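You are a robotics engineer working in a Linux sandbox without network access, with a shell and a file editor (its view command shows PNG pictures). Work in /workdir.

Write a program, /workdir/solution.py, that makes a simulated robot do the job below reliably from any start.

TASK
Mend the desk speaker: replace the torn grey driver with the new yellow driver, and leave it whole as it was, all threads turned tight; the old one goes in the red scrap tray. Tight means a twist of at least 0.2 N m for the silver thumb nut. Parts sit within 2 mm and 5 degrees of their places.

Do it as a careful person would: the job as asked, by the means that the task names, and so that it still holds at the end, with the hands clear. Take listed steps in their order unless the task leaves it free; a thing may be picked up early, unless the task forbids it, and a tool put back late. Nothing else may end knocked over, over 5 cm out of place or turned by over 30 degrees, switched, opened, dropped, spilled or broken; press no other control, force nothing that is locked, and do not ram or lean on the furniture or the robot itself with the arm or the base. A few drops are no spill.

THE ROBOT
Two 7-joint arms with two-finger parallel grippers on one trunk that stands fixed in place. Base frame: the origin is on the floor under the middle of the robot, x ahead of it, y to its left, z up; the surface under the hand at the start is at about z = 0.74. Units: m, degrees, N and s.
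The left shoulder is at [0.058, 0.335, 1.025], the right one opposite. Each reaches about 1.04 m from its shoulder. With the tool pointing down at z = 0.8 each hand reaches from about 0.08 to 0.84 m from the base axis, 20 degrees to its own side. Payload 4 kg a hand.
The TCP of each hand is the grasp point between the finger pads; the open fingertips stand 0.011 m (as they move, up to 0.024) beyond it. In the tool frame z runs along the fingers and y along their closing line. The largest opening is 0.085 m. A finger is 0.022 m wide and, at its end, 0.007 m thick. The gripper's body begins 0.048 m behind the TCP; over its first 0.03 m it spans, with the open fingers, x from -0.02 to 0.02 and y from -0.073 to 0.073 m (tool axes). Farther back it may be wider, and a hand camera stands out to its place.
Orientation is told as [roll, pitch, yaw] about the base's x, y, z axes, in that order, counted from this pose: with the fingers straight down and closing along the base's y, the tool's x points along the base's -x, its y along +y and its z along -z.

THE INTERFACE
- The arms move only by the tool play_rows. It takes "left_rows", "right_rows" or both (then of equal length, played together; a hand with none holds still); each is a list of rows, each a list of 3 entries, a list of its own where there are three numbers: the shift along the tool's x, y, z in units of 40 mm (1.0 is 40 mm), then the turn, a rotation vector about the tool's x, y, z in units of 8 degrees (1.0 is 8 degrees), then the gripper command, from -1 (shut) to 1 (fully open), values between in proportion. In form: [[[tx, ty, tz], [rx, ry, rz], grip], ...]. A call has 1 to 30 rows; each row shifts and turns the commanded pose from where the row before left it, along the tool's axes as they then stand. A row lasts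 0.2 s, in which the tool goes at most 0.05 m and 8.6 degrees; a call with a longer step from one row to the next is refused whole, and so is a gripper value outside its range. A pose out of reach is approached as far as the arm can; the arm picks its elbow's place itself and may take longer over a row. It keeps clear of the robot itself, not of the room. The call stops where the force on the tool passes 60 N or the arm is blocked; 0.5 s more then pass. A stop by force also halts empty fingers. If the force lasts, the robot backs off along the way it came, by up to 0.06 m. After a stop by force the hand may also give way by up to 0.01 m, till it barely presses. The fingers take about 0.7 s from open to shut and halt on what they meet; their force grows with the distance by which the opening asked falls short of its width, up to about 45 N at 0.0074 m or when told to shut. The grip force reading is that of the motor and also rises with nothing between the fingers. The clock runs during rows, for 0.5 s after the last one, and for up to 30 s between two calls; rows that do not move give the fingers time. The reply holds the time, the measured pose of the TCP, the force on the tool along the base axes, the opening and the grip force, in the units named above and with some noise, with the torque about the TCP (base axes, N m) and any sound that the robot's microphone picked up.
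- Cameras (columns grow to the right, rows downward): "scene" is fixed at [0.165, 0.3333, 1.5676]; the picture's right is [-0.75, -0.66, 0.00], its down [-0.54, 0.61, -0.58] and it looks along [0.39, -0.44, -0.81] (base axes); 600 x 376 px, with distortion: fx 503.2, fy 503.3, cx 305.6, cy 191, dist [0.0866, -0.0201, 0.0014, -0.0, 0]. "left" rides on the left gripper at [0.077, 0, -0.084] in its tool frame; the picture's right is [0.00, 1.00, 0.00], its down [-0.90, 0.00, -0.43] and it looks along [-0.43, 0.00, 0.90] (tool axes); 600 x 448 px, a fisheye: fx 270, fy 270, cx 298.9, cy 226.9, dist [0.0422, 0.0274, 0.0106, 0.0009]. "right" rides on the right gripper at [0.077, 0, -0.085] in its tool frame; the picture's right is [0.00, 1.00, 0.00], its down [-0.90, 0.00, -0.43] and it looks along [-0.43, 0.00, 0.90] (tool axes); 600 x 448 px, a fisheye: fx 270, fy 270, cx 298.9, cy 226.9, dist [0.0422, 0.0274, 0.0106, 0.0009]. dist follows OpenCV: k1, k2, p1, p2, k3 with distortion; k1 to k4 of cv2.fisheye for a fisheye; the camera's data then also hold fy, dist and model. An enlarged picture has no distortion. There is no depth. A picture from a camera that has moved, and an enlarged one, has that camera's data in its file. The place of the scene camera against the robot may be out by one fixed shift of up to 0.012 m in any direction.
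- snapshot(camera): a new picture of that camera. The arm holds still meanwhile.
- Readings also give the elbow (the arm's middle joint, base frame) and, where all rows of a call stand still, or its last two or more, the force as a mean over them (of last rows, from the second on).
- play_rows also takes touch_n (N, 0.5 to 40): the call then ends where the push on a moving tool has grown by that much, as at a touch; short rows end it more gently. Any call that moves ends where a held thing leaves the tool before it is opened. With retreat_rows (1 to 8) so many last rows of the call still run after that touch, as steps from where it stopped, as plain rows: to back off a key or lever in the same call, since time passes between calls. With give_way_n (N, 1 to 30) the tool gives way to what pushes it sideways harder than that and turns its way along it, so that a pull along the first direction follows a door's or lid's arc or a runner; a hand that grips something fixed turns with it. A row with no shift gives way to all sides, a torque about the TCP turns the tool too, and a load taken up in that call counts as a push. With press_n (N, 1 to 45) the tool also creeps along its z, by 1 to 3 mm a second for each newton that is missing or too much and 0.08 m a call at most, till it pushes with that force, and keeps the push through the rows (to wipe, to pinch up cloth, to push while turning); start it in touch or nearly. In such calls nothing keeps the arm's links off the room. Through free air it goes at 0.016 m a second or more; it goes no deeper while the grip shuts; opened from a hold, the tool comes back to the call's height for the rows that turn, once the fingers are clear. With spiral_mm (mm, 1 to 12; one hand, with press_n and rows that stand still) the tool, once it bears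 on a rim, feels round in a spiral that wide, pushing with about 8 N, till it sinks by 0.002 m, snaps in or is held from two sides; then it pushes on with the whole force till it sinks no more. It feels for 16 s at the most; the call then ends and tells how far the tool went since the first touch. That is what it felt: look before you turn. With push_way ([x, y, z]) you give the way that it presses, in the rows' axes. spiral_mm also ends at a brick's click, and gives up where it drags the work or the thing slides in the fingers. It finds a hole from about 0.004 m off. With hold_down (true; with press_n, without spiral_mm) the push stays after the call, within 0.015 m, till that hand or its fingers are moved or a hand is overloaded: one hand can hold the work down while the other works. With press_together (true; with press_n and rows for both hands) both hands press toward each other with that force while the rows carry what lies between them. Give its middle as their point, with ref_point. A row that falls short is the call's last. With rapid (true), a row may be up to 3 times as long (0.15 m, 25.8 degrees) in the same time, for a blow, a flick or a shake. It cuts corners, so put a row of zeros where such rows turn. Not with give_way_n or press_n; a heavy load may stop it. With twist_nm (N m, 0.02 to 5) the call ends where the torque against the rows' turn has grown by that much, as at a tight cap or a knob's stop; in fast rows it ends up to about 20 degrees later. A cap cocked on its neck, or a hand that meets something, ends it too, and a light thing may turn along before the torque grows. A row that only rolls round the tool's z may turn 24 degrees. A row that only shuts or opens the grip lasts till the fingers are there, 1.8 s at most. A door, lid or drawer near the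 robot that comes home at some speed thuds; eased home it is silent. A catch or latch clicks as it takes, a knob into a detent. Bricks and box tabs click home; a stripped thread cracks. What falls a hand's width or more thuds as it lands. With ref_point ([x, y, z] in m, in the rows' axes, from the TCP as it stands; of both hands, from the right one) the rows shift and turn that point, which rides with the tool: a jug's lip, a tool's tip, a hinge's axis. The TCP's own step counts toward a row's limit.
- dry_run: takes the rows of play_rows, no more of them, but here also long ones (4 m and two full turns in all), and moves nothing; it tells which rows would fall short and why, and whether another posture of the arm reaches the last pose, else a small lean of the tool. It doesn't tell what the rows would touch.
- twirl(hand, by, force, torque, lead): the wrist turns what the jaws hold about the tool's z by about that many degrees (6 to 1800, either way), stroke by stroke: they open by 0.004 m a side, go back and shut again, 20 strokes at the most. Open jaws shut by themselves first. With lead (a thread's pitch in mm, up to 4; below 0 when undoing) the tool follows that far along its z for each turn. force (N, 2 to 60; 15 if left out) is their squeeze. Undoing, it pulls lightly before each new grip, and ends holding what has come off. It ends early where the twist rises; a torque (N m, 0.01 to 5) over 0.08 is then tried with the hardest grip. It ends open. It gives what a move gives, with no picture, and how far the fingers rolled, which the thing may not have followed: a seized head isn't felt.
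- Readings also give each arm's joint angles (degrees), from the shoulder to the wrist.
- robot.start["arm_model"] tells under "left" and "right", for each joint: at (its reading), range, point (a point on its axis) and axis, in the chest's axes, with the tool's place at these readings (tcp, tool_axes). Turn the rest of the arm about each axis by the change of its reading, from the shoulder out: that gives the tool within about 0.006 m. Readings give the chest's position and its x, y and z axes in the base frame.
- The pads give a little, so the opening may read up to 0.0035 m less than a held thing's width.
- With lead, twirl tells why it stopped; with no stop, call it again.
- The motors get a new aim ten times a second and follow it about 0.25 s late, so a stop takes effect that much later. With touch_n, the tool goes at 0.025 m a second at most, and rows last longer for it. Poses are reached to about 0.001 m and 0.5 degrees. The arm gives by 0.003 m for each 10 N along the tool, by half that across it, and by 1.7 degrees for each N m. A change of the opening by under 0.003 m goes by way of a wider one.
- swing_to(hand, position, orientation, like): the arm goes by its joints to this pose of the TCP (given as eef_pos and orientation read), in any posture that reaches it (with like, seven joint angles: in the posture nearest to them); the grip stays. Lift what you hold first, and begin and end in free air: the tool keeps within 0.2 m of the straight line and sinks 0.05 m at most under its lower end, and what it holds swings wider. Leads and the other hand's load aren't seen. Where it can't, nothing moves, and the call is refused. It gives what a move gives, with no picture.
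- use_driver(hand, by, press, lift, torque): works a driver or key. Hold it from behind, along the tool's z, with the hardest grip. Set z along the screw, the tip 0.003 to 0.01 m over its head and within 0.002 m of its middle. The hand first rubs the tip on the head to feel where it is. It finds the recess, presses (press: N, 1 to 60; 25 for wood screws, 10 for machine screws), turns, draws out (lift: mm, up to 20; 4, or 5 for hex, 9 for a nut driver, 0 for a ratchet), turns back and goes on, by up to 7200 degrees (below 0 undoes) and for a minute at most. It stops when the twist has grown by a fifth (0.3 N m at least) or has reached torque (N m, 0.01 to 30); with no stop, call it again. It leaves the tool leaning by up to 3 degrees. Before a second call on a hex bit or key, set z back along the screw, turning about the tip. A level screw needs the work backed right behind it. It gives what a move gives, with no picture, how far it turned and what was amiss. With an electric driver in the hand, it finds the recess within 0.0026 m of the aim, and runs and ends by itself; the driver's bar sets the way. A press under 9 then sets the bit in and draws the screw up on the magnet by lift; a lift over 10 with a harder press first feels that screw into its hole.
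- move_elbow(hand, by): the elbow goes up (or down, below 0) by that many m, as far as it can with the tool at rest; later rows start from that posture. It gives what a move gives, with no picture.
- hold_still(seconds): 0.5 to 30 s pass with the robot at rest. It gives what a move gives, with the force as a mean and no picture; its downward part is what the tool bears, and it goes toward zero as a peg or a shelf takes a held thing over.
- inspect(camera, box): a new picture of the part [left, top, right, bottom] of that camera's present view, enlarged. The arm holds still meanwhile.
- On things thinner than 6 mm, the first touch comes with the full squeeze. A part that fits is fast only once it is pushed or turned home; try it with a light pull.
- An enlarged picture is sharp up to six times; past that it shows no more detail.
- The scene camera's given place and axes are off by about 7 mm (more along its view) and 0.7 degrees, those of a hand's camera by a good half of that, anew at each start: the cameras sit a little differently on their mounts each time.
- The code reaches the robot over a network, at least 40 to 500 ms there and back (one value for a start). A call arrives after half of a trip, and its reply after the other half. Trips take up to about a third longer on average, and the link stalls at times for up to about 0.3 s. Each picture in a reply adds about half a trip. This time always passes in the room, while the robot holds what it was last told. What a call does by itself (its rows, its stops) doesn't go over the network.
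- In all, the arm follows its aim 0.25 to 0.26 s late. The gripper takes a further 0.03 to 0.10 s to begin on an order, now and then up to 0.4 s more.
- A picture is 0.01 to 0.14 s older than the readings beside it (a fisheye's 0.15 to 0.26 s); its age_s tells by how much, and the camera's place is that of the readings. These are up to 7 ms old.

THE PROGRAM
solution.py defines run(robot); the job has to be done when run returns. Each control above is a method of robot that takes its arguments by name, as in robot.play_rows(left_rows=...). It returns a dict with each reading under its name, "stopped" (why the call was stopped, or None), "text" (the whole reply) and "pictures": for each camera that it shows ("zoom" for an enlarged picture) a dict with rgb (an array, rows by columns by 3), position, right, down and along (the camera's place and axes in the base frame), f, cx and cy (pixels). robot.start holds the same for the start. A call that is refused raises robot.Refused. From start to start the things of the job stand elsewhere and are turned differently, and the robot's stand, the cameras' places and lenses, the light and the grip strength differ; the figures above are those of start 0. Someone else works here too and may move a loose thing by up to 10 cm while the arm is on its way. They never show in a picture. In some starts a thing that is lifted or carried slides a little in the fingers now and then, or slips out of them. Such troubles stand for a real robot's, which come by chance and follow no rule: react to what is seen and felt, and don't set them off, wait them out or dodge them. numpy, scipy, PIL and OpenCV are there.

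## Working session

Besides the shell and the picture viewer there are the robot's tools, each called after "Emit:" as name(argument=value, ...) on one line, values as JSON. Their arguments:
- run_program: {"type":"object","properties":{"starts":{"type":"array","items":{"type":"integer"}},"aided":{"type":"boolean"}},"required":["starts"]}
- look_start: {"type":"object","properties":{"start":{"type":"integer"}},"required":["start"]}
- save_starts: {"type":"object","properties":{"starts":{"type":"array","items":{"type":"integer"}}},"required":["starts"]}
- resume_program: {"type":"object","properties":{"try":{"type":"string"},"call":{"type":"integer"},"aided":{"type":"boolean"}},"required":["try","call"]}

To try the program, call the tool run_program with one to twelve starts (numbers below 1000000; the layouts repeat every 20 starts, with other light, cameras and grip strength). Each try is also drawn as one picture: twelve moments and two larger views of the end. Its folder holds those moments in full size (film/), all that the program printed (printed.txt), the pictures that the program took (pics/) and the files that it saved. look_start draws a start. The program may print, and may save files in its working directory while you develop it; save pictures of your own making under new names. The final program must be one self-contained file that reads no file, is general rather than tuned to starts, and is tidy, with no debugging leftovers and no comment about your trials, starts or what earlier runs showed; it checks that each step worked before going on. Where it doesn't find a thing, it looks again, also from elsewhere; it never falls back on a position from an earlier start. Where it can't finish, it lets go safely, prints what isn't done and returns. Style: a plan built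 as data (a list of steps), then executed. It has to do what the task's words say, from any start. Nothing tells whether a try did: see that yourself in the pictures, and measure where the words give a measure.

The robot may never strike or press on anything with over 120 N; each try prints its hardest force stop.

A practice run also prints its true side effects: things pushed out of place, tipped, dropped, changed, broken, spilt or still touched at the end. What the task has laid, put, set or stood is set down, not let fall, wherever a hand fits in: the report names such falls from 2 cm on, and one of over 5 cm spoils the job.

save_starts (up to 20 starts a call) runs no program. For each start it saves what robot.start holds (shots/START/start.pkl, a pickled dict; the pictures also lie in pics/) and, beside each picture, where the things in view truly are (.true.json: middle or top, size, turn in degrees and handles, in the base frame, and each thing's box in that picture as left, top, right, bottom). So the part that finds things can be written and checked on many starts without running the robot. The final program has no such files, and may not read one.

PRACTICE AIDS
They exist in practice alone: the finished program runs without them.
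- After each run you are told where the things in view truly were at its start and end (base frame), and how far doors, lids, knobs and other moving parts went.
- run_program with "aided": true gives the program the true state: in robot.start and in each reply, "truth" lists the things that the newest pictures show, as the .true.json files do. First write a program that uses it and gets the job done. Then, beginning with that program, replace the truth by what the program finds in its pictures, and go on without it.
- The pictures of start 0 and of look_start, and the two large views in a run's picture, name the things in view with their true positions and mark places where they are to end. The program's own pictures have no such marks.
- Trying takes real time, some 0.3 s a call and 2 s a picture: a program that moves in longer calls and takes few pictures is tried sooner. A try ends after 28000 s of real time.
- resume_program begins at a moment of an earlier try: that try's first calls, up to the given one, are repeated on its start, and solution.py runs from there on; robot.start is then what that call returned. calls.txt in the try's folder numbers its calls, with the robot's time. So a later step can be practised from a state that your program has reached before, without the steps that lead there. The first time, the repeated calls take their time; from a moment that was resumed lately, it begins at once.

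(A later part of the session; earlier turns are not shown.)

Emit:
run_program(starts=[0,1,2,3,4,5,6,9,11,12], aided=true)

```text
start 0: the program ran to its end; ended at 90 s after 50 calls; force stops 0; side effects: none; picture: runs/020_start0/film.png
truly, at the start (base frame, m): wooden speaker cabinet middle [0.513, -0.054, 0.796], turned -93.0 degrees; new yellow driver middle [0.542, -0.27, 0.758], turned -107.0 degrees; black clamp plate middle [0.514, -0.03, 0.82], turned -93.0 degrees; silver grille middle [0.514, -0.03, 0.826], turned -93.0 degrees; red rubber washer middle [0.516, 0.017, 0.835], turned -93.0 degrees; red rubber washer middle [0.511, -0.077, 0.835], turned -93.0 degrees; silver thumb nut middle [0.516, 0.017, 0.847], turned -93.0 degrees; silver thumb nut middle [0.511, -0.077, 0.847], turned -93.0 degrees; torn grey driver middle [0.514, -0.03, 0.8], turned -93.0 degrees; scrap top [0.61, 0.205, 0.744], turned -90.0 degrees; red scrap tray middle [0.61, 0.205, 0.755], turned -90.0 degrees; desk speaker leaflet middle [0.716, -0.103, 0.873], turned -89.0 degrees; red silicone pad middle [0.425, 0.405, 0.744], turned 0.0 degrees; press plate middle [0.595, 0.415, 0.757], turned -90.0 degrees; yellow buffer middle [0.442, 0.55, 0.746], turned -90.0 degrees; black thumb nut middle [0.382, 0.539, 0.747], turned -90.0 degrees
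truly, at the end (base frame, m): wooden speaker cabinet middle [0.513, -0.054, 0.796], turned -93.0 degrees; new yellow driver middle [0.38, -0.06, 0.758], turned -44.0 degrees; black clamp plate middle [0.514, -0.03, 0.82], turned -93.0 degrees; silver grille middle [0.514, -0.03, 0.826], turned -93.0 degrees; red rubber washer middle [0.516, 0.017, 0.835], turned -93.0 degrees; red rubber washer middle [0.511, -0.077, 0.835], turned -93.0 degrees; silver thumb nut middle [0.516, 0.017, 0.847], turned -93.0 degrees; silver thumb nut middle [0.511, -0.077, 0.847], turned -93.0 degrees; torn grey driver middle [0.514, -0.03, 0.8], turned -93.0 degrees; scrap top [0.61, 0.205, 0.744], turned -90.0 degrees; desk speaker leaflet middle [0.716, -0.103, 0.873], turned -89.0 degrees; red silicone pad middle [0.425, 0.405, 0.744], turned 0.0 degrees; black thumb nut middle [0.382, 0.539, 0.747], turned -90.0 degrees; red scrap tray middle [0.61, 0.205, 0.755], turned -90.0 degrees; yellow buffer middle [0.442, 0.55, 0.746], turned -90.0 degrees; black thumb nut middle [0.382, 0.601, 0.747], turned -90.0 degrees
19 survey: the scrap tray can't be found
89 The speaker is mended.

start 1: the program ran to its end; ended at 117 s after 62 calls; force stops 0; side effects: none; picture: runs/020_start1/film.png
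truly, at the start (base frame, m): wooden speaker cabinet middle [0.435, -0.152, 0.796], turned -135.0 degrees; new yellow driver middle [0.447, -0.336, 0.758], turned -103.0 degrees; black clamp plate middle [0.452, -0.135, 0.82], turned -135.0 degrees; silver grille middle [0.452, -0.135, 0.826], turned -135.0 degrees; red rubber washer middle [0.486, -0.102, 0.835], turned -135.0 degrees; red rubber washer middle [0.419, -0.169, 0.835], turned -135.0 degrees; silver thumb nut middle [0.486, -0.102, 0.847], turned -135.0 degrees; silver thumb nut middle [0.419, -0.169, 0.847], turned -135.0 degrees; torn grey driver middle [0.452, -0.135, 0.8], turned -135.0 degrees; scrap top [0.51, 0.105, 0.744], turned -90.0 degrees; red scrap tray middle [0.51, 0.105, 0.755], turned -90.0 degrees; desk speaker leaflet middle [0.671, -0.181, 0.873], turned -91.0 degrees; press plate middle [0.495, 0.315, 0.757], turned -90.0 degrees; red silicone pad middle [0.325, 0.305, 0.744], turned 0.0 degrees
truly, at the end (base frame, m): wooden speaker cabinet middle [0.435, -0.152, 0.796], turned -135.0 degrees; new yellow driver middle [0.467, -0.363, 0.763], turned -132.0 degrees; black clamp plate middle [0.452, -0.135, 0.82], turned -135.0 degrees; silver grille middle [0.452, -0.135, 0.826], turned -135.0 degrees; red rubber washer middle [0.486, -0.102, 0.835], turned -135.0 degrees; red rubber washer middle [0.419, -0.169, 0.835], turned -135.0 degrees; silver thumb nut middle [0.486, -0.102, 0.847], turned -135.0 degrees; silver thumb nut middle [0.419, -0.169, 0.847], turned -135.0 degrees; torn grey driver middle [0.452, -0.135, 0.8], turned -135.0 degrees; scrap top [0.51, 0.105, 0.744], turned -90.0 degrees; desk speaker leaflet middle [0.671, -0.181, 0.873], turned -91.0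 degrees; yellow buffer middle [0.342, 0.45, 0.746], turned -90.0 degrees; black thumb nut middle [0.282, 0.439, 0.747], turned -90.0 degrees; yellow buffer middle [0.342, 0.505, 0.746], turned -90.0 degrees; black thumb nut middle [0.282, 0.501, 0.747], turned -90.0 degrees; red silicone pad middle [0.325, 0.305, 0.744], turned 0.0 degrees
29 shuffle new driver: stopped in row 7 (right hand): the held thing left the tool; the commanded pose is now the measured one
55 shuffle new driver: the new driver can't be found
82 shuffle new driver: the new driver can't be found
109 shuffle new driver: the new driver can't be found
117 Not done: shuffle new driver; shuffle new driver

start 2: the program ran to its end; ended at 78 s after 39 calls; force stops 0; side effects: none; picture: runs/020_start2/film.png
truly, at the start (base frame, m): wooden speaker cabinet middle [0.449, -0.02, 0.796], turned -101.0 degrees; new yellow driver middle [0.476, -0.258, 0.758], turned -97.0 degrees; black clamp plate middle [0.453, 0.003, 0.82], turned -101.0 degrees; silver grille middle [0.453, 0.003, 0.826], turned -101.0 degrees; red rubber washer middle [0.462, 0.05, 0.835], turned -101.0 degrees; red rubber washer middle [0.445, -0.043, 0.835], turned -101.0 degrees; silver thumb nut middle [0.462, 0.05, 0.847], turned -101.0 degrees; silver thumb nut middle [0.445, -0.043, 0.847], turned -101.0 degrees; torn grey driver middle [0.453, 0.003, 0.8], turned -101.0 degrees; scrap top [0.56, 0.205, 0.744], turned -90.0 degrees; red scrap tray middle [0.56, 0.205, 0.755], turned -90.0 degrees; desk speaker leaflet middle [0.727, -0.121, 0.873], turned -94.0 degrees; press plate middle [0.545, 0.415, 0.757], turned -90.0 degrees; red silicone pad middle [0.375, 0.405, 0.744], turned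 0.0 degrees
truly, at the end (base frame, m): wooden speaker cabinet middle [0.449, -0.02, 0.796], turned -101.0 degrees; new yellow driver middle [0.44, -0.182, 0.758], turned -101.0 degrees; black clamp plate middle [0.453, 0.003, 0.82], turned -101.0 degrees; silver grille middle [0.453, 0.003, 0.826], turned -101.0 degrees; red rubber washer middle [0.462, 0.05, 0.835], turned -101.0 degrees; red rubber washer middle [0.445, -0.043, 0.835], turned -101.0 degrees; silver thumb nut middle [0.462, 0.05, 0.847], turned -101.0 degrees; silver thumb nut middle [0.445, -0.043, 0.847], turned -101.0 degrees; torn grey driver middle [0.453, 0.003, 0.8], turned -101.0 degrees; scrap top [0.56, 0.205, 0.744], turned -90.0 degrees; desk speaker leaflet middle [0.727, -0.121, 0.873], turned -94.0 degrees; red silicone pad middle [0.375, 0.405, 0.744], turned 0.0 degrees; black thumb nut middle [0.332, 0.539, 0.747], turned -90.0 degrees; yellow buffer middle [0.392, 0.55, 0.746], turned -90.0 degrees; black thumb nut middle [0.332, 0.601, 0.747], turned -90.0 degrees; yellow buffer middle [0.392, 0.605, 0.746], turned -90.0 degrees
77 The speaker is mended.

start 3: the program ran to its end; ended at 75 s after 48 calls; force stops 0; side effects: none; picture: runs/020_start3/film.png
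truly, at the start (base frame, m): wooden speaker cabinet middle [0.49, -0.166, 0.796], turned -91.0 degrees; new yellow driver middle [0.516, -0.3, 0.758], turned -82.0 degrees; black clamp plate middle [0.49, -0.142, 0.82], turned -91.0 degrees; silver grille middle [0.49, -0.142, 0.826], turned -91.0 degrees; red rubber washer middle [0.491, -0.095, 0.835], turned -91.0 degrees; red rubber washer middle [0.489, -0.189, 0.835], turned -91.0 degrees; silver thumb nut middle [0.491, -0.095, 0.847], turned -91.0 degrees; silver thumb nut middle [0.489, -0.189, 0.847], turned -91.0 degrees; torn grey driver middle [0.49, -0.142, 0.8], turned -91.0 degrees; scrap top [0.487, 0.077, 0.744], turned -170.0 degrees; red scrap tray middle [0.487, 0.077, 0.755], turned -170.0 degrees; desk speaker leaflet middle [0.687, -0.079, 0.873], turned -87.0 degrees; press plate middle [0.495, 0.365, 0.757], turned -90.0 degrees; red silicone pad middle [0.325, 0.355, 0.744], turned 0.0 degrees
truly, at the end (base frame, m): wooden speaker cabinet middle [0.49, -0.166, 0.796], turned -91.0 degrees; new yellow driver middle [0.469, -0.361, 0.758], turned -123.0 degrees; black clamp plate middle [0.49, -0.142, 0.82], turned -91.0 degrees; silver grille middle [0.49, -0.142, 0.826], turned -91.0 degrees; red rubber washer middle [0.491, -0.095, 0.835], turned -91.0 degrees; red rubber washer middle [0.49, -0.189, 0.835], turned -91.0 degrees; silver thumb nut middle [0.491, -0.095, 0.847], turned -91.0 degrees; silver thumb nut middle [0.49, -0.189, 0.847], turned -91.0 degrees; torn grey driver middle [0.49, -0.142, 0.8], turned -91.0 degrees; scrap top [0.487, 0.077, 0.744], turned -170.0 degrees; black thumb nut middle [0.282, 0.489, 0.747], turned -90.0 degrees; red silicone pad middle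 [0.325, 0.355, 0.744], turned 0.0 degrees; yellow buffer middle [0.342, 0.5, 0.746], turned -90.0 degrees; desk speaker leaflet middle [0.687, -0.079, 0.873], turned -87.0 degrees; black thumb nut middle [0.282, 0.551, 0.747], turned -90.0 degrees; yellow buffer middle [0.342, 0.555, 0.746], turned -90.0 degrees
47 shuffle new driver: stopped in row 7 (right hand): the held thing left the tool; the commanded pose is now the measured one
74 The speaker is mended.

start 4: the program ran to its end; ended at 64 s after 39 calls; force stops 0; side effects: none; picture: runs/020_start4/film.png
truly, at the start (base frame, m): wooden speaker cabinet middle [0.438, -0.02, 0.796], turned -68.0 degrees; new yellow driver middle [0.549, -0.202, 0.758], turned -79.0 degrees; black clamp plate middle [0.429, 0.002, 0.82], turned -68.0 degrees; silver grille middle [0.429, 0.002, 0.826], turned -68.0 degrees; red rubber washer middle [0.411, 0.045, 0.835], turned -68.0 degrees; red rubber washer middle [0.446, -0.042, 0.835], turned -68.0 degrees; silver thumb nut middle [0.411, 0.045, 0.847], turned -68.0 degrees; silver thumb nut middle [0.446, -0.042, 0.847], turned -68.0 degrees; torn grey driver middle [0.429, 0.002, 0.8], turned -68.0 degrees; scrap top [0.56, 0.205, 0.744], turned -90.0 degrees; red scrap tray middle [0.56, 0.205, 0.755], turned -90.0 degrees; press plate middle [0.545, 0.415, 0.757], turned -90.0 degrees; red silicone pad middle [0.375, 0.405, 0.744], turned 0.0 degrees; desk speaker leaflet middle [0.742, 0.012, 0.873], turned -92.0 degrees
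truly, at the end (base frame, m): wooden speaker cabinet middle [0.438, -0.02, 0.796], turned -68.0 degrees; new yellow driver middle [0.332, -0.11, 0.758], turned 71.0 degrees; black clamp plate middle [0.429, 0.002, 0.82], turned -68.0 degrees; silver grille middle [0.429, 0.002, 0.826], turned -68.0 degrees; red rubber washer middle [0.411, 0.045, 0.835], turned -68.0 degrees; red rubber washer middle [0.446, -0.042, 0.835], turned -68.0 degrees; silver thumb nut middle [0.411, 0.045, 0.847], turned -68.0 degrees; silver thumb nut middle [0.446, -0.042, 0.847], turned -68.0 degrees; torn grey driver middle [0.429, 0.002, 0.8], turned -68.0 degrees; scrap top [0.56, 0.205, 0.744], turned -90.0 degrees; red silicone pad middle [0.375, 0.405, 0.744], turned 0.0 degrees; black thumb nut middle [0.332, 0.539, 0.747], turned -90.0 degrees; yellow buffer middle [0.392, 0.55, 0.746], turned -90.0 degrees; black thumb nut middle [0.332, 0.601, 0.747], turned -90.0 degrees; yellow buffer middle [0.392, 0.605, 0.746], turned -90.0 degrees; red scrap tray middle [0.56, 0.205, 0.755], turned -90.0 degrees
64 The speaker is mended.

start 5: the program ran to its end; ended at 59 s after 35 calls; force stops 0; side effects: none; picture: runs/020_start5/film.png
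truly, at the start (base frame, m): wooden speaker cabinet middle [0.386, -0.219, 0.796], turned -65.0 degrees; new yellow driver middle [0.512, -0.338, 0.758], turned -90.0 degrees; black clamp plate middle [0.375, -0.197, 0.82], turned -65.0 degrees; silver grille middle [0.375, -0.197, 0.826], turned -65.0 degrees; red rubber washer middle [0.355, -0.155, 0.835], turned -65.0 degrees; red rubber washer middle [0.396, -0.24, 0.835], turned -65.0 degrees; silver thumb nut middle [0.355, -0.155, 0.847], turned -65.0 degrees; silver thumb nut middle [0.396, -0.24, 0.847], turned -65.0 degrees; torn grey driver middle [0.375, -0.197, 0.8], turned -65.0 degrees; scrap top [0.428, 0.063, 0.744], turned 55.0 degrees; desk speaker leaflet middle [0.668, -0.147, 0.873], turned -88.0 degrees; red scrap tray middle [0.428, 0.063, 0.755], turned 55.0 degrees
truly, at the end (base frame, m): wooden speaker cabinet middle [0.386, -0.219, 0.796], turned -65.0 degrees; new yellow driver middle [0.462, -0.362, 0.758], turned -102.0 degrees; black clamp plate middle [0.375, -0.197, 0.82], turned -65.0 degrees; silver grille middle [0.375, -0.197, 0.826], turned -65.0 degrees; red rubber washer middle [0.355, -0.155, 0.835], turned -65.0 degrees; red rubber washer middle [0.396, -0.24, 0.835], turned -65.0 degrees; silver thumb nut middle [0.355, -0.155, 0.847], turned -65.0 degrees; silver thumb nut middle [0.396, -0.24, 0.847], turned -65.0 degrees; torn grey driver middle [0.375, -0.197, 0.8], turned -65.0 degrees; scrap top [0.428, 0.063, 0.744], turned 55.0 degrees; desk speaker leaflet middle [0.668, -0.147, 0.873], turned -88.0 degrees; red silicone pad middle [0.325, 0.355, 0.744], turned 0.0 degrees; black thumb nut middle [0.282, 0.489, 0.747], turned -90.0 degrees; yellow buffer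 middle [0.342, 0.5, 0.746], turned -90.0 degrees; black thumb nut middle [0.282, 0.551, 0.747], turned -90.0 degrees; yellow buffer middle [0.342, 0.555, 0.746], turned -90.0 degrees
59 The speaker is mended.

start 6: the program ran to its end; ended at 66 s after 39 calls; force stops 0; side effects: none; picture: runs/020_start6/film.png
truly, at the start (base frame, m): wooden speaker cabinet middle [0.45, -0.242, 0.796], turned -116.0 degrees; new yellow driver middle [0.474, -0.383, 0.758], turned -101.0 degrees; black clamp plate middle [0.461, -0.22, 0.82], turned -116.0 degrees; silver grille middle [0.461, -0.22, 0.826], turned -116.0 degrees; red rubber washer middle [0.481, -0.178, 0.835], turned -116.0 degrees; red rubber washer middle [0.44, -0.263, 0.835], turned -116.0 degrees; silver thumb nut middle [0.481, -0.178, 0.847], turned -116.0 degrees; silver thumb nut middle [0.44, -0.263, 0.847], turned -116.0 degrees; torn grey driver middle [0.461, -0.22, 0.8], turned -116.0 degrees; scrap top [0.462, -0.03, 0.744], turned -17.0 degrees; red scrap tray middle [0.462, -0.03, 0.755], turned -17.0 degrees; red silicone pad middle [0.325, 0.255, 0.744], turned 0.0 degrees; desk speaker leaflet middle [0.688, -0.155, 0.873], turned -93.0 degrees; press plate middle [0.495, 0.265, 0.757], turned -90.0 degrees
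truly, at the end (base frame, m): wooden speaker cabinet middle [0.45, -0.242, 0.796], turned -116.0 degrees; new yellow driver middle [0.329, -0.022, 0.758], turned -105.0 degrees; black clamp plate middle [0.461, -0.22, 0.82], turned -116.0 degrees; silver grille middle [0.461, -0.22, 0.826], turned -116.0 degrees; red rubber washer middle [0.481, -0.178, 0.835], turned -116.0 degrees; red rubber washer middle [0.44, -0.263, 0.835], turned -116.0 degrees; silver thumb nut middle [0.481, -0.178, 0.847], turned -116.0 degrees; silver thumb nut middle [0.44, -0.263, 0.847], turned -116.0 degrees; torn grey driver middle [0.461, -0.22, 0.8], turned -116.0 degrees; scrap top [0.462, -0.03, 0.744], turned -17.0 degrees; red scrap tray middle [0.462, -0.03, 0.755], turned -17.0 degrees; red silicone pad middle [0.325, 0.255, 0.744], turned 0.0 degrees; yellow buffer middle [0.342, 0.4, 0.746], turned -90.0 degrees; press plate middle [0.495, 0.265, 0.757], turned -90.0 degrees; yellow buffer middle [0.342, 0.455, 0.746], turned -90.0 degrees; black thumb nut middle [0.282, 0.389, 0.747], turned -90.0 degrees
66 The speaker is mended.

start 9: the program ran to its end; ended at 92 s after 49 calls; force stops 0; side effects: none; picture: runs/020_start9/film.png
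truly, at the start (base frame, m): wooden speaker cabinet middle [0.391, -0.182, 0.796], turned -130.0 degrees; new yellow driver middle [0.46, -0.327, 0.758], turned -82.0 degrees; black clamp plate middle [0.407, -0.163, 0.82], turned -130.0 degrees; silver grille middle [0.407, -0.163, 0.826], turned -130.0 degrees; red rubber washer middle [0.437, -0.128, 0.835], turned -130.0 degrees; red rubber washer middle [0.376, -0.199, 0.835], turned -130.0 degrees; silver thumb nut middle [0.437, -0.127, 0.847], turned -130.0 degrees; silver thumb nut middle [0.376, -0.199, 0.847], turned -130.0 degrees; torn grey driver middle [0.407, -0.163, 0.8], turned -130.0 degrees; scrap top [0.445, 0.035, 0.744], turned 33.0 degrees; desk speaker leaflet middle [0.673, -0.222, 0.873], turned -94.0 degrees; red scrap tray middle [0.445, 0.035, 0.755], turned 33.0 degrees
truly, at the end (base frame, m): wooden speaker cabinet middle [0.391, -0.182, 0.796], turned -130.0 degrees; new yellow driver middle [0.349, -0.35, 0.758], turned -68.0 degrees; black clamp plate middle [0.407, -0.163, 0.82], turned -130.0 degrees; silver grille middle [0.407, -0.163, 0.826], turned -130.0 degrees; red rubber washer middle [0.376, -0.199, 0.835], turned -130.0 degrees; silver thumb nut middle [0.437, -0.127, 0.847], turned -130.0 degrees; silver thumb nut middle [0.376, -0.199, 0.847], turned -130.0 degrees; torn grey driver middle [0.407, -0.163, 0.8], turned -130.0 degrees; scrap top [0.445, 0.035, 0.744], turned 33.0 degrees; black thumb nut middle [0.282, 0.439, 0.747], turned -90.0 degrees; yellow buffer middle [0.342, 0.45, 0.746], turned -90.0 degrees; desk speaker leaflet middle [0.673, -0.222, 0.873], turned -94.0 degrees; black thumb nut middle [0.282, 0.501, 0.747], turned -90.0 degrees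; yellow buffer middle [0.342, 0.505, 0.746], turned -90.0 degrees; red silicone pad middle [0.325, 0.305, 0.744], turned 0.0 degrees; press plate middle [0.495, 0.315, 0.757], turned -90.0 degrees
30 shuffle new driver: the fingers haven't closed on the new driver
92 The speaker is mended.

start 11: the program ran to its end; ended at 66 s after 37 calls; force stops 0; side effects: none; picture: runs/020_start11/film.png
truly, at the start (base frame, m): wooden speaker cabinet middle [0.393, -0.134, 0.796], turned -140.0 degrees; new yellow driver middle [0.374, -0.346, 0.758], turned -113.0 degrees; black clamp plate middle [0.412, -0.118, 0.82], turned -140.0 degrees; silver grille middle [0.412, -0.118, 0.826], turned -140.0 degrees; red rubber washer middle [0.447, -0.088, 0.835], turned -140.0 degrees; red rubber washer middle [0.376, -0.149, 0.835], turned -140.0 degrees; silver thumb nut middle [0.447, -0.088, 0.847], turned -140.0 degrees; silver thumb nut middle [0.376, -0.149, 0.847], turned -140.0 degrees; torn grey driver middle [0.412, -0.118, 0.8], turned -140.0 degrees; scrap top [0.51, 0.105, 0.744], turned -90.0 degrees; red scrap tray middle [0.51, 0.105, 0.755], turned -90.0 degrees; desk speaker leaflet middle [0.681, -0.184, 0.873], turned -87.0 degrees; press plate middle [0.495, 0.315, 0.757], turned -90.0 degrees; red silicone pad middle [0.325, 0.305, 0.744], turned 0.0 degrees
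truly, at the end (base frame, m): wooden speaker cabinet middle [0.393, -0.134, 0.796], turned -140.0 degrees; new yellow driver middle [0.391, 0.081, 0.758], turned -61.0 degrees; black clamp plate middle [0.412, -0.118, 0.82], turned -140.0 degrees; silver grille middle [0.412, -0.118, 0.826], turned -140.0 degrees; red rubber washer middle [0.447, -0.088, 0.835], turned -140.0 degrees; red rubber washer middle [0.376, -0.149, 0.835], turned -140.0 degrees; silver thumb nut middle [0.447, -0.088, 0.847], turned -140.0 degrees; silver thumb nut middle [0.376, -0.149, 0.847], turned -140.0 degrees; torn grey driver middle [0.412, -0.118, 0.8], turned -140.0 degrees; scrap top [0.51, 0.105, 0.744], turned -90.0 degrees; red scrap tray middle [0.51, 0.105, 0.755], turned -90.0 degrees; red silicone pad middle [0.325, 0.305, 0.744], turned 0.0 degrees; press plate middle [0.495, 0.315, 0.757], turned -90.0 degrees; yellow buffer middle [0.342, 0.45, 0.746], turned -90.0 degrees; black thumb nut middle [0.282, 0.439, 0.747], turned -90.0 degrees; yellow buffer middle [0.342, 0.505, 0.746], turned -90.0 degrees
66 The speaker is mended.

start 12: the program ran to its end; ended at 58 s after 35 calls; force stops 0; side effects: none; picture: runs/020_start12/film.png
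truly, at the start (base frame, m): wooden speaker cabinet middle [0.392, -0.186, 0.796], turned -140.0 degrees; new yellow driver middle [0.449, -0.421, 0.758], turned -90.0 degrees; black clamp plate middle [0.41, -0.171, 0.82], turned -140.0 degrees; silver grille middle [0.41, -0.171, 0.826], turned -140.0 degrees; red rubber washer middle [0.446, -0.14, 0.835], turned -140.0 degrees; red rubber washer middle [0.374, -0.201, 0.835], turned -140.0 degrees; silver thumb nut middle [0.446, -0.14, 0.847], turned -140.0 degrees; silver thumb nut middle [0.374, -0.201, 0.847], turned -140.0 degrees; torn grey driver middle [0.41, -0.171, 0.8], turned -140.0 degrees; scrap top [0.51, 0.005, 0.744], turned -90.0 degrees; red scrap tray middle [0.51, 0.005, 0.755], turned -90.0 degrees; press plate middle [0.495, 0.215, 0.757], turned -90.0 degrees; red silicone pad middle [0.325, 0.205, 0.744], turned 0.0 degrees; desk speaker leaflet middle [0.683, -0.196, 0.873], turned -90.0 degrees; yellow buffer middle [0.342, 0.35, 0.746], turned -90.0 degrees; black thumb nut middle [0.282, 0.339, 0.747], turned -90.0 degrees
truly, at the end (base frame, m): wooden speaker cabinet middle [0.392, -0.186, 0.796], turned -140.0 degrees; new yellow driver middle [0.349, -0.35, 0.758], turned -72.0 degrees; black clamp plate middle [0.41, -0.171, 0.82], turned -140.0 degrees; silver grille middle [0.41, -0.171, 0.826], turned -140.0 degrees; red rubber washer middle [0.446, -0.14, 0.835], turned -140.0 degrees; red rubber washer middle [0.374, -0.201, 0.835], turned -140.0 degrees; silver thumb nut middle [0.446, -0.14, 0.847], turned -140.0 degrees; silver thumb nut middle [0.374, -0.201, 0.847], turned -140.0 degrees; torn grey driver middle [0.41, -0.171, 0.8], turned -140.0 degrees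; scrap top [0.51, 0.005, 0.744], turned -90.0 degrees; yellow buffer middle [0.342, 0.405, 0.746], turned -90.0 degrees; black thumb nut middle [0.282, 0.401, 0.747], turned -90.0 degrees; yellow buffer middle [0.342, 0.35, 0.746], turned -90.0 degrees; black thumb nut middle [0.282, 0.339, 0.747], turned -90.0 degrees; desk speaker leaflet middle [0.683, -0.196, 0.873], turned -90.0 degrees; flat black battery middle [0.375, 0.605, 0.754], turned -90.0 degrees
58 The speaker is mended.
```

```bash
cd /workdir; for s in 1 3; do echo "=== $s"; sed -n '/== shuffle/,$p' runs/020_start$s/log.txt | grep -v '^      view' | sed 's/ j7.*el [-0-9.]*//' | cut -c1-200 | head -$([ $s = 1 ] && echo 16 || echo 40); done; echo; for s in 0 1 2 3 4 5 6 9 11 12; do grep -h 'fit.*calibrate' runs/020_start$s/log.txt | sed 's/.*share/share/'; done
```

```text
=== 1
== shuffle new driver sim 20 real 36
 12 travel       22.6 [ 0.4422 -0.3399  0.8229] y-316 e [-0.9 -0.2 -0.8] [0.  0.  0.1] F [-0.5, 0.8, -0.6] T -0.01 g 0.069 0.1  
      search new driver [([0.446, -0.337], 1.0)]
      fit 013_above_lying new driver [ 0.4466 -0.3359  0.74    0.      0.      0.    ] moved [0.8 1.  0. ] share 1.00 err [-0.4  0.1] z 0.74 yaw -103.0 tilt 0
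 14 lower_over   23.8 [ 0.446  -0.3365  0.8006] y-316 e [-0.6 -0.6 -1.1] [-0.1  0.1  0.2] F [-0.3, 1.2, 0.3] T 0.02 g 0.069 0.0  
 15 lower_over   24.9 [ 0.4466 -0.3354  0.7906] y-316 e [-0.   0.5  0.1] [-0.1  0.1  0.1] F [0.3, -0.2, -0.5] T 0.0 g 0.069 0.0  
 16 lift         26.6 [ 0.4466 -0.3354  0.7911] y-316 e [-0.   0.3  0.5] [ 0.  -0.   0.1] F [-0.3, -0.4, 0.9] T 0.05 g 0.0562 48.8  
 19 travel       28.8 [ 0.4462 -0.2722  0.9218] y-315 e [  -5.8 -136.6   -0.7] [ 0.3 -0.1 -0.3] F [0.0, 2.0, 0.1] T -0.01 g 0.0 36.5 STOP  the held thing left the tool; the commanded pose is now the 
## shuffle new driver: stopped in row 7 (right hand): the held thing left the tool; the commanded pose is now the measured one
 20 recover      29.8 [ 0.4464 -0.2757  0.9215] y-315 e [ 0.2 -3.5 -0.3] [-0.1 -0.1 -0.3] F [-0.2, -0.4, 0.0] T 0.01 g 0.0129 0.1  
 21 travel       34.6 [ 0.4491 -0.1542  1.0396] y-160 e [-0.9 -1.6 -0.4] [-0.2 -0.2 -0.3] F [-0.2, 0.1, 0.9] T 0.01 g 0.0129 0.1  
      search cabinet [([0.435, -0.153], 0.96), ([0.321, -0.207], 0.33)]
      fit 022_find cabinet [  0.4351  -0.152    0.74     0.       0.     224.8952] moved [0.1 0.6 0. ] share 0.99 err [0.1 0. ] z 0.74 yaw -135.0 tilt 0
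      search scrap tray [([0.51, 0.096], 0.82), ([0.189, -0.177], 0.36), ([0.24, -0.318], 0.36), ([0.681, 0.003], 0.33)]
      fit 022_find scrap tray [ 0.5103  0.0995  0.74    0.      0.     -2.5958] moved [0.3 3.  0. ] share 0.66
 23 travel       38.9 [ 0.4472 -0.2751  0.8237] y-226 e [ 1.  -2.9 -0. ] [-0.  -0.1 -0.3] F [-0.3, 0.8, 0.1] T 0.01 g 0.0694 0.2  
=== 3
== shuffle new driver sim 20 real 38
 12 travel       23.5 [ 0.5145 -0.3021  0.8237] y-266 e [ 0.4  0.5 -0. ] [-0.2  0.2  0.1] F [-0.5, -0.3, 0.2] T -0.01 g 0.0691 0.1  
      search new driver [([0.515, -0.301], 1.0)]
      fit 013_above_lying new driver [ 0.5157 -0.2998  0.74    0.      0.      0.    ] moved [0.2 1.4 0. ] share 1.00 err [-0.3  0.2] z 0.74 yaw -82.0 tilt 0
 14 lower_over   24.7 [ 0.5167 -0.2995  0.8023] y-266 e [1.  0.3 0.6] [0.1 0.  0.1] F [1.3, 0.2, -0.5] T 0.02 g 0.0691 0.1  
 15 lower_over   25.9 [ 0.5157 -0.2999  0.7903] y-266 e [ 0.  -0.1 -0.2] [0.1 0.  0.1] F [0.8, 0.1, 0.0] T 0.0 g 0.0691 0.1  
 16 lift         27.5 [ 0.5152 -0.2997  0.7908] y-266 e [-0.5  0.1  0.3] [ 0.1 -0.1 -0.4] F [-0.4, 0.3, 0.9] T -0.01 g 0.0556 43.5  
 19 travel       30.9 [ 0.4905 -0.1411  0.9249] y-271 e [0.3 0.8 2.4] [ 0.   0.1 -0.3] F [0.0, -0.5, -0.8] T 0.02 g 0.0556 44.0  
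 21 travel       34.5 [ 0.381  -0.0206  0.8003] y-270 e [ 1.  -0.6 -2.2] [ 0.   0.1 -0.1] F [0.0, 0.8, -0.7] T 0.05 g 0.0556 43.7  
 22 set_down     36.1 [ 0.3814 -0.0203  0.7907] y-270 e [ 1.1 -0.1  6.2] [ 0.   0.1 -0.1] F [-0.2, -0.7, 0.9] T -0.01 g 0.0556 43.5 STOP  the force on the tool changed by as much as was asked; the  
 23 let_go       37.6 [ 0.3813 -0.0208  0.8125] y-270 e [-0.1 -0.5  1.8] [0.1 0.1 0. ] F [-0.3, -0.6, -0.3] T 0.02 g 0.0687 0.0  
== shuffle new driver sim 38 real 73
 24 travel       40.4 [ 0.3806 -0.0208  0.8245] y-271 e [-0.7 -0.3  0.8] [-0.1 -0.5  0.2] F [-0.5, -0.3, 0.2] T 0.0 g 0.0687 0.1  
      search new driver [([0.381, -0.02], 1.0)]
      fit 025_above_lying new driver [ 0.3811 -0.0198  0.74    0.      0.      0.    ] moved [-0.2  0.7  0. ] share 1.00 err [0.1 0.2] z 0.74 yaw -86.0 tilt 0
 26 lower_over   41.7 [ 0.3804 -0.0199  0.8025] y-271 e [-0.7 -0.1  0.8] [ 0.2 -0.  -0.3] F [1.2, -0.2, 0.3] T 0.02 g 0.0687 0.2  
 27 lower_over   42.9 [ 0.3803 -0.0197  0.7905] y-271 e [-0.8  0.1 -0. ] [-0.  -0.1 -0.2] F [-1.1, 0.2, 0.3] T 0.06 g 0.0687 0.1  
 28 lift         44.6 [ 0.3805 -0.0196  0.7907] y-271 e [-0.3  0.2  0.2] [0.  0.  0.2] F [0.7, -0.4, -0.2] T 0.0 g 0.0558 45.0  
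 31 travel       47.1 [ 0.4285 -0.0683  0.923 ] y-271 e [-61.7  73.6   0.5] [-0.2 -0.1  0.2] F [3.8, -4.3, -0.4] T 0.03 g 0.0 14.5 STOP  the held thing left the tool; the commanded pose is now the 
      > heard: thud
## shuffle new driver: stopped in row 7 (right hand): the held thing left the tool; the commanded pose is now the measured one
 32 recover      48.1 [ 0.4236 -0.0642  0.9236] y-271 e [-4.9  4.1  0.6] [0.3 0.3 0.6] F [-0.1, 0.5, 0.5] T -0.01 g 0.0128 0.1  
 33 travel       52.2 [ 0.4469 -0.1645  1.0372] y-162 e [-3.1  1.4 -2.8] [0.2 0.2 0.2] F [0.4, 0.3, -0.6] T 0.01 g 0.0128 0.0  
      search cabinet [([0.489, -0.166], 1.0), ([0.567, -0.211], 0.34), ([0.495, -0.31], 0.36)]
      fit 034_find cabinet [  0.4898  -0.1658   0.74     0.       0.     268.8431] moved [0.8 0.1 0. ] share 0.94 err [-0.2  0.2] z 0.74 yaw -91.0 tilt 0
      search scrap tray [([0.489, 0.071], 0.96), ([0.237, -0.319], 0.36), ([0.189, -0.175], 0.36), ([0.681, -0.025], 0.33)]
      fit 034_find scrap tray [0.4876 0.074  0.74   0.     0.     9.5226] moved [-1.4  2.8  0. ] share 0.73
 35 travel       56.2 [ 0.426  -0.0648  0.8253] y-219 e [-2.5  3.5  1.6] [ 0.2 -0.   0.4] F [-0.1, -0.8, 0.3] T 0.02 g 0.0695 0.1  
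      search new driver [([0.396, -0.046], 1.0)]
      fit 036_above_lying new driver [ 0.395  -0.0445  0.74    0.      0.      0.    ] moved [-1.3  1.4  0. ] share 1.00 err [-1.   0.5] z 0.74 yaw -83.0 tilt 0
 37 travel       59.9 [ 0.394  -0.0437  0.8242] y-249 e [-1.   0.8  0.5] [ 0.1 -0.1  0. ] F [0.5, -0.5, 0.1] T 0.0 g 0.0695 0.1  
      search new driver [([0.396, -0.046], 1.0)]
      fit 038_above_lying new driver [ 0.3959 -0.0446  0.74    0.      0.      0.    ] moved [-0.5  1.3  0. ] share 1.00 err [-0.1  0.4] z 0.74 yaw -83.0 tilt 0
 39 lower_over   61.2 [ 0.3954 -0.0445  0.8014] y-249 e [-0.5  0.1 -0.3] [0.1 0.  0. ] F [0.0, 0.1, -0.6] T -0.01 g 0.0695 0.1  
 40 lower_over   62.4 [ 0.3951 -0.0445  0.79  ] y-249 e [-0.8  0.1 -0.5] [0.1 0.  0. ] F [0.7, -0.2, 0.1] T -0.03 g 0.0695 0.0  
 41 lift         64.1 [ 0.3949 -0.0443  0.7902] y-249 e [-0.8  0.3 -0.2] [0.1 0.  0. ] F [0.4, 0.2, -0.7] T 0.01 g 0.0557 44.7  
 44 travel       67.4 [ 0.4906 -0.1418  0.9246] y-271 e [0.3 0.  2.1] [-0.2 -0.2  0.1] F [0.3, -0.2, -1.0] T -0.02 g 0.0557 44.7  
 46 travel       71.1 [ 0.469  -0.3587  0.8028] y-290 e [-1.   1.3  0.3] [ 0.   0.3 -0. ] F [-0.2, 0.8, -0.7] T 0.0 g 0.0557 44.3  
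 47 set_down     73.1 [ 0.4693 -0.3597  0.7902] y-290 e [-0.4 -0.1  5.7] [ 0.   0.3 -0. ] F [-0.8, 0.0, -0.1] T -0.03 g 0.0557 43.5 STOP  the force on the tool changed by as much as was asked; the  
 48 let_go       74.5 [ 0.4689 -0.3595  0.8105] y-290 e [-0.4  0.2  0.3] [-0.  -0.4 -0. ] F [-0.2, 0.8, 0.0] T -0.01 g 0.0688 0.1  

share 0.92 err [ 0. -0.] z 0.74 yaw -93.0 tilt 0 mount [ 0.0002  0.0016 -0.0081  0.3022 -0.1678 -0.0189]
share 0.90 err [-0.  -0.6] z 0.74 yaw -135.0 tilt 0 mount [-0.0029 -0.0018 -0.0014  0.312   0.1585  0.1173]
share 0.90 err [-0.  -0.3] z 0.74 yaw -101.0 tilt 0 mount [ 0.0021 -0.0023 -0.0032 -0.0011  0.3621 -0.2766]
share 0.97 err [-0.3  0.1] z 0.74 yaw -91.0 tilt 0 mount [-0.0016 -0.0008 -0.0018  0.0557 -0.0494 -0.0739]
share 0.96 err [ 0.  -0.1] z 0.74 yaw -68.0 tilt 0 mount [-0.0003 -0.0029  0.0007 -0.4549  0.0543 -0.1034]
share 0.94 err [-0.1 -0.2] z 0.74 yaw -65.0 tilt 0 mount [-0.001  -0.0009 -0.0038 -0.0346 -0.0153 -0.2191]
share 0.90 err [ 0.7 -0.2] z 0.74 yaw -116.0 tilt 0 mount [-0.0012  0.0054  0.0053 -0.1019  0.1677 -0.4577]
share 0.91 err [0.2 0.4] z 0.74 yaw -130.0 tilt 0 mount [ 0.0032  0.0018  0.0001  0.5124 -0.0583 -0.1721]
share 0.90 err [0.4 0.4] z 0.74 yaw -140.0 tilt 0 mount [-0.0011 -0.001   0.0029 -0.0461  0.0922  0.1158]
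share 0.91 err [-0.4 -0.5] z 0.74 yaw -140.0 tilt 0 mount [-0.003  -0.0014 -0.0033 -0.2922 -0.1109  0.1819]
```

```bash
cd /workdir && for s in 0 2 4 6 9 11; do echo "=== $s"; grep -E 'search (new|scrap)|##|==|fit.*(new dr|tray)' runs/020_start$s/log.txt | cut -c1-170 | sed 's/  0.74    0.      0.      0.    //' ; done | head -120
```

```text
=== 0
== stow left hand sim 0 real 0
== survey sim 2 real 2
      search scrap tray [([0.603, 0.186], 0.4), ([0.114, 0.003], 0.38), ([0.339, -0.384], 0.38), ([0.675, 0.084], 0.33)]
      fit 003_find scrap tray [0.6061 0.1863 0.74   0.     0.     0.4248] moved [3.1 0.  0. ] share 0.52
      fit 003_find scrap tray [ 0.1134  0.0036  0.74    0.      0.     65.0573] moved [-0.6  0.3  0. ] share 0.06
      fit 003_find scrap tray [ 0.3356 -0.3838  0.74    0.      0.     85.6581] moved [-3.4 -0.1  0. ] share 0.42
      fit 003_find scrap tray [ 0.6749  0.0842  0.74    0.      0.     28.4794] moved [-0.1 -0.1  0. ] share 0.17
      search new driver [([0.541, -0.267], 1.0)]
      fit 003_find new driver [ 0.5407 -0.2686] moved [-0.3 -2.   0. ] share 1.00 err [-1.3  1.4] z 0.74 yaw -107.0 tilt 0
      search scrap tray [([0.608, 0.183], 0.55), ([0.842, -0.174], 0.38), ([0.515, 0.141], 0.36), ([0.281, -0.36], 0.33)]
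      fit 005_find scrap tray [0.6074 0.1833 0.74   0.     0.     1.4123] moved [-0.6 -0.   0. ] share 0.42
      fit 005_find scrap tray [ 0.8423 -0.1741  0.74    0.      0.     74.9349] moved [ 0.3 -0.4  0. ] share 0.08
      fit 005_find scrap tray [0.5165 0.1409 0.74   0.     0.     5.5358] moved [ 1.5 -0.4  0. ] share 0.06
      fit 005_find scrap tray [ 0.2813 -0.3594  0.74    0.      0.     49.6246] moved [0.3 0.3 0. ] share 0.12
      search scrap tray [([0.603, 0.201], 1.0), ([0.399, 0.381], 0.5), ([0.099, 0.048], 0.36), ([0.327, 0.447], 0.34)]
      fit 007_find scrap tray [0.603  0.1995 0.74   0.     0.     0.2255] moved [-0.  -1.8  0. ] share 0.50 err [-7.  -5.5] z 0.74 yaw -90.0 tilt 0
      fit 007_find scrap tray [0.3989 0.3813 0.74   0.     0.     0.4986] moved [-0.1 -0.   0. ] share 0.03 err [-211.1  176.3] z 0.74 yaw -90.0 tilt 0
      fit 007_find scrap tray [ 0.0985  0.0474  0.74    0.      0.     74.347 ] moved [-0.5 -0.9  0. ] share 0.39 err [-511.5 -157.6] z 0.74 yaw -90.0 tilt 0
      fit 007_find scrap tray [ 0.3284  0.4485  0.74    0.      0.     40.3392] moved [1.4 1.2 0. ] share 0.36 err [-281.6  243.5] z 0.74 yaw -90.0 tilt 0
      search scrap tray [([0.599, 0.195], 0.82), ([0.257, 0.273], 0.38), ([0.458, 0.363], 0.38), ([0.596, 0.096], 0.35)]
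      fit 009_find scrap tray [0.5983 0.1977 0.74   0.     0.     0.5136] moved [-0.7  2.4  0. ] share 0.49
      fit 009_find scrap tray [ 0.258   0.2736  0.74    0.      0.     14.7969] moved [1.  0.2 0. ] share 0.21
      fit 009_find scrap tray [ 0.4565  0.3631  0.74    0.      0.     75.3312] moved [-1.5 -0.2  0. ] share 0.21
      fit 009_find scrap tray [0.5957 0.0971 0.74   0.     0.     5.9142] moved [-0.3  0.7  0. ] share 0.14
## survey: the scrap tray can't be found
      search scrap tray [([0.6, 0.186], 0.4), ([0.114, 0.003], 0.38), ([0.336, -0.384], 0.38), ([0.672, 0.087], 0.33)]
      fit 012_find scrap tray [0.6019 0.1894 0.74   0.     0.     0.0889] moved [1.9 3.1 0. ] share 0.06
      fit 012_find scrap tray [ 0.1164  0.0026  0.74    0.      0.     76.837 ] moved [ 2.4 -0.7  0. ] share 0.17
      fit 012_find scrap tray [ 0.3351 -0.3856  0.74    0.      0.     86.2625] moved [-0.9 -1.9  0. ] share 0.58
      fit 012_find scrap tray [ 0.6721  0.0874  0.74    0.      0.     27.2013] moved [0.1 0.1 0. ] share 0.38
      search new driver [([0.541, -0.267], 1.0)]
      fit 012_find new driver [ 0.5406 -0.2684] moved [-0.4 -1.8  0. ] share 1.00 err [-1.4  1.6] z 0.74 yaw -107.0 tilt 0
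      search scrap tray [([0.605, 0.18], 0.52), ([0.839, -0.177], 0.38), ([0.515, 0.126], 0.36), ([0.365, -0.45], 0.33)]
      fit 014_find scrap tray [ 0.6044  0.1811  0.74    0.      0.     10.0957] moved [-0.6  0.7  0. ] share 0.15
      fit 014_find scrap tray [ 0.8388 -0.1778  0.74    0.      0.     81.0072] moved [-0.2 -1.2  0. ] share 0.15
      fit 014_find scrap tray [ 0.5135  0.1259  0.74    0.      0.     14.4492] moved [-1.5 -0.5  0. ] share 0.10
      fit 014_find scrap tray [ 0.3652 -0.4495  0.74    0.      0.     39.1218] moved [0.2 0.2 0. ] share 0.28
      search scrap tray [([0.603, 0.201], 1.0), ([0.396, 0.384], 0.49), ([0.111, 0.045], 0.38), ([0.324, 0.45], 0.34)]
      fit 016_find scrap tray [0.6031 0.1997 0.74   0.     0.     0.2971] moved [ 0.1 -1.7  0. ] share 0.49 err [-6.9 -5.3] z 0.74 yaw -90.0 tilt 0
      fit 016_find scrap tray [ 0.394   0.3844  0.74    0.      0.     -0.9434] moved [-2.  0.  0.] share 0.05 err [-216.   179.4] z 0.74 yaw -90.0 tilt 0
      fit 016_find scrap tray [ 0.1122  0.0446  0.74    0.      0.     24.3887] moved [ 1.2 -0.7  0. ] share 0.05 err [-497.8 -160.4] z 0.74 yaw -90.0 tilt 0
      fit 016_find scrap tray [ 0.3234  0.4499  0.74    0.      0.     39.4479] moved [-0.6 -0.5  0. ] share 0.28 err [-286.6  244.9] z 0.74 yaw -90.0 tilt 0
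      search scrap tray [([0.599, 0.195], 0.8), ([0.257, 0.273], 0.38), ([0.461, 0.363], 0.38), ([0.596, 0.096], 0.34)]
      fit 018_find scrap tray [0.5976 0.1984 0.74   0.     0.     0.3731] moved [-1.4  3.   0. ] share 0.53
== calibrate sim 37 real 63
== shuffle new driver sim 51 real 91
      search new driver [([0.542, -0.27], 1.0)]
      fit 028_above_lying new driver [ 0.5423 -0.2688] moved [0.3 1.  0. ] share 1.00 err [0.3 1.2] z 0.74 yaw -107.0 tilt 0
== shuffle new driver sim 71 real 128
      search new driver [([0.382, -0.032], 1.0)]
      fit 040_above_lying new driver [ 0.3814 -0.0303] moved [-0.8  1.3  0. ] share 1.00 err [0.4 0.7] z 0.74 yaw -65.0 tilt 0
## The speaker is mended.
=== 2
== stow left hand sim 0 real 0
== survey sim 3 real 3
      search scrap tray [([0.555, 0.198], 0.55), ([0.096, 0.012], 0.38), ([0.354, -0.36], 0.36), ([0.687, 0.096], 0.33)]
      fit 003_find scrap tray [ 0.5544  0.1991  0.74    0.      0.     81.852 ] moved [-0.6  0.7  0. ] share 0.40
      fit 003_find scrap tray [0.0952 0.0124 0.74   0.     0.     4.503 ] moved [-0.8 -0.1  0. ] share 0.33
      fit 003_find scrap tray [ 0.3528 -0.3599  0.74    0.      0.     -0.93  ] moved [-1.2 -0.3  0. ] share 0.46
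      fit 003_find scrap tray [ 0.6881  0.0972  0.74    0.      0.     34.3161] moved [1.1 0.8 0. ] share 0.17
      search new driver [([0.471, -0.252], 1.0)]
      fit 003_find new driver [ 0.4709 -0.2547] moved [-0.1 -2.7  0. ] share 0.98 err [-5.1  3.3] z 0.74 yaw -97.0 tilt 0
      search scrap tray [([0.563, 0.18], 0.53), ([0.848, -0.111], 0.36), ([0.329, -0.378], 0.33), ([0.917, 0.135], 0.33)]
      fit 005_find scrap tray [ 0.5635  0.1806  0.74    0.      0.     80.7988] moved [0.5 0.2 0. ] share 0.21
      fit 005_find scrap tray [ 0.8479 -0.1102  0.74    0.      0.     14.8652] moved [-0.1  0.4  0. ] share 0.33
      fit 005_find scrap tray [ 0.3287 -0.378   0.74    0.      0.     49.7517] moved [-0.3 -0.4  0. ] share 0.04
      fit 005_find scrap tray [ 0.9164  0.1348  0.74    0.      0.     50.574 ] moved [-0.6 -0.7  0. ] share 0.09
      search scrap tray [([0.561, 0.207], 1.0), ([0.111, 0.063], 0.38), ([0.345, 0.444], 0.38), ([0.666, -0.033], 0.33)]
      fit 007_find scrap tray [ 0.5597  0.2089  0.74    0.      0.     -0.3173] moved [-1.3  1.9  0. ] share 0.73 err [-0.3  3.9] z 0.74 yaw -90.0 tilt 0
== calibrate sim 18 real 34
== shuffle new driver sim 33 real 65
      search new driver [([0.477, -0.259], 1.0)]
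      fit 017_above_lying new driver [ 0.4763 -0.2574] moved [-0.2  1.4  0. ] share 1.00 err [0.3 0.6] z 0.74 yaw -97.0 tilt 0
== shuffle new driver sim 56 real 103
      search new driver [([0.44, -0.181], 1.0)]
      fit 029_above_lying new driver [ 0.44 -0.18  0.74  0.    0.    0.  ] moved [0.3 1.4 0. ] share 1.00 err [0. 1.] z 0.74 yaw -98.0 tilt 0
## The speaker is mended.
=== 4
== stow left hand sim 0 real 0
== survey sim 2 real 2
      search scrap tray [([0.561, 0.196], 0.55), ([0.114, 0.022], 0.38), ([0.363, -0.347], 0.38), ([0.714, 0.07], 0.33)]
      fit 003_find scrap tray [0.5597 0.1971 0.74   0.     0.     0.849 ] moved [-1.3  0.7  0. ] share 0.88 err [-0.3 -7.9] z 0.74 yaw -90.0 tilt 0
      fit 003_find scrap tray [ 0.1139  0.0233  0.74    0.      0.     74.9277] moved [-0.1  0.9  0. ] share 0.18 err [-446.1 -181.7] z 0.74 yaw -90.0 tilt 0
      fit 003_find scrap tray [ 0.3638 -0.3469  0.74    0.      0.      4.7773] moved [ 0.8 -0.3  0. ] share 0.15 err [-196.2 -551.9] z 0.74 yaw -90.0 tilt 0
      fit 003_find scrap tray [ 0.7156  0.0717  0.74    0.      0.     38.5688] moved [1.6 1.3 0. ] share 0.33 err [ 155.6 -133.3] z 0.74 yaw -90.0 tilt 0
      search new driver [([0.549, -0.2], 1.0)]
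      fit 003_find new driver [ 0.5503 -0.2018] moved [ 0.9 -1.6  0. ] share 1.00 err [1.3 0.2] z 0.74 yaw -79.0 tilt 0
      search scrap tray [([0.56, 0.187], 0.55), ([0.839, -0.116], 0.36), ([0.341, -0.38], 0.33), ([0.92, 0.142], 0.32)]
      fit 005_find scrap tray [0.5592 0.1907 0.74   0.     0.     8.9206] moved [-0.8  3.3  0. ] share 0.22
      fit 005_find scrap tray [ 0.8387 -0.1109  0.74    0.      0.      4.6014] moved [-0.3  4.7  0. ] share 0.28
      fit 005_find scrap tray [ 0.3405 -0.3802  0.74    0.      0.     49.6425] moved [-0.5 -0.6  0. ] share 0.04
      fit 005_find scrap tray [ 0.9189  0.1402  0.74    0.      0.     45.5746] moved [-1.1 -2.2  0. ] share 0.12
      search scrap tray [([0.561, 0.204], 1.0), ([0.102, 0.063], 0.36), ([0.324, 0.456], 0.36), ([0.714, 0.039], 0.33)]
      fit 007_find scrap tray [ 0.5611  0.205   0.74    0.      0.     -0.0651] moved [0.1 1.  0. ] share 0.65 err [ 1.1 -0. ] z 0.74 yaw -90.0 tilt 0
== calibrate sim 15 real 28
== shuffle new driver sim 27 real 56
      search new driver [([0.549, -0.202], 1.0)]
      fit 017_above_lying new driver [ 0.5488 -0.2006] moved [-0.2  1.2  0. ] share 1.00 err [-0.2  1.4] z 0.74 yaw -79.0 tilt 0
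== shuffle new driver sim 46 real 91
      search new driver [([0.333, -0.11], 0.67)]
      fit 029_above_lying new driver [ 0.3321 -0.1086] moved [-1.4  0.9  0. ] share 1.00 err [0.1 1.4] z 0.74 yaw -19.0 tilt 0
## The speaker is mended.
=== 6
== stow left hand sim 0 real 0
== survey sim 4 real 4
      search scrap tray [([0.471, -0.031], 1.0), ([0.153, -0.058], 0.36), ([0.225, -0.502], 0.38), ([0.717, -0.226], 0.33)]
      fit 003_find scrap tray [ 0.47   -0.0277  0.74    0.      0.     69.4111] moved [-1.   3.1  0. ] share 0.50 err [8.  2.3] z 0.74 yaw -17.0 tilt 0
      fit 003_find scrap tray [ 0.1519 -0.0581  0.74    0.      0.     15.3718] moved [-1.1 -0.3  0. ] share 0.07 err [-310.1  -28.1] z 0.74 yaw -17.0 tilt 0
      fit 003_find scrap tray [ 0.2236 -0.502   0.74    0.      0.     65.4191] moved [-1.4 -0.3  0. ] share 0.33 err [-238.4 -472. ] z 0.74 yaw -17.0 tilt 0
      fit 003_find scrap tray [ 0.715  -0.226   0.74    0.      0.      8.1768] moved [-2.  -0.3  0. ] share 0.38 err [ 253. -196.] z 0.74 yaw -17.0 tilt 0
      search new driver [([0.482, -0.384], 1.0)]
      fit 003_find new driver [ 0.4824 -0.3848] moved [ 0.2 -1.2  0. ] share 1.00 err [ 8.4 -1.8] z 0.74 yaw -101.0 tilt 0
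      search scrap tray [([0.455, -0.031], 0.96), ([0.833, -0.496], 0.36), ([0.665, -0.079], 0.36), ([0.248, -0.472], 0.33)]
      fit 005_find scrap tray [ 0.4543 -0.0318  0.74    0.      0.     74.3658] moved [-0.7 -1.   0. ] share 0.43
      fit 005_find scrap tray [ 0.8352 -0.4957  0.74    0.      0.      1.077 ] moved [2.2 0.  0. ] share 0.12
      fit 005_find scrap tray [ 0.6648 -0.0788  0.74    0.      0.     39.8142] moved [-0.2 -0.   0. ] share 0.18
      fit 005_find scrap tray [ 0.248  -0.4718  0.74    0.      0.     25.    ] moved [0. 0. 0.] share 0.00
      search scrap tray [([0.468, -0.037], 1.0), ([0.099, -0.04], 0.38), ([0.438, 0.257], 0.36), ([0.642, -0.277], 0.33)]
      fit 007_find scrap tray [ 0.4678 -0.0375  0.74    0.      0.     72.6218] moved [-0.2 -0.8  0. ] share 0.67 err [ 5.8 -7.5] z 0.74 yaw -17.0 tilt 0
```

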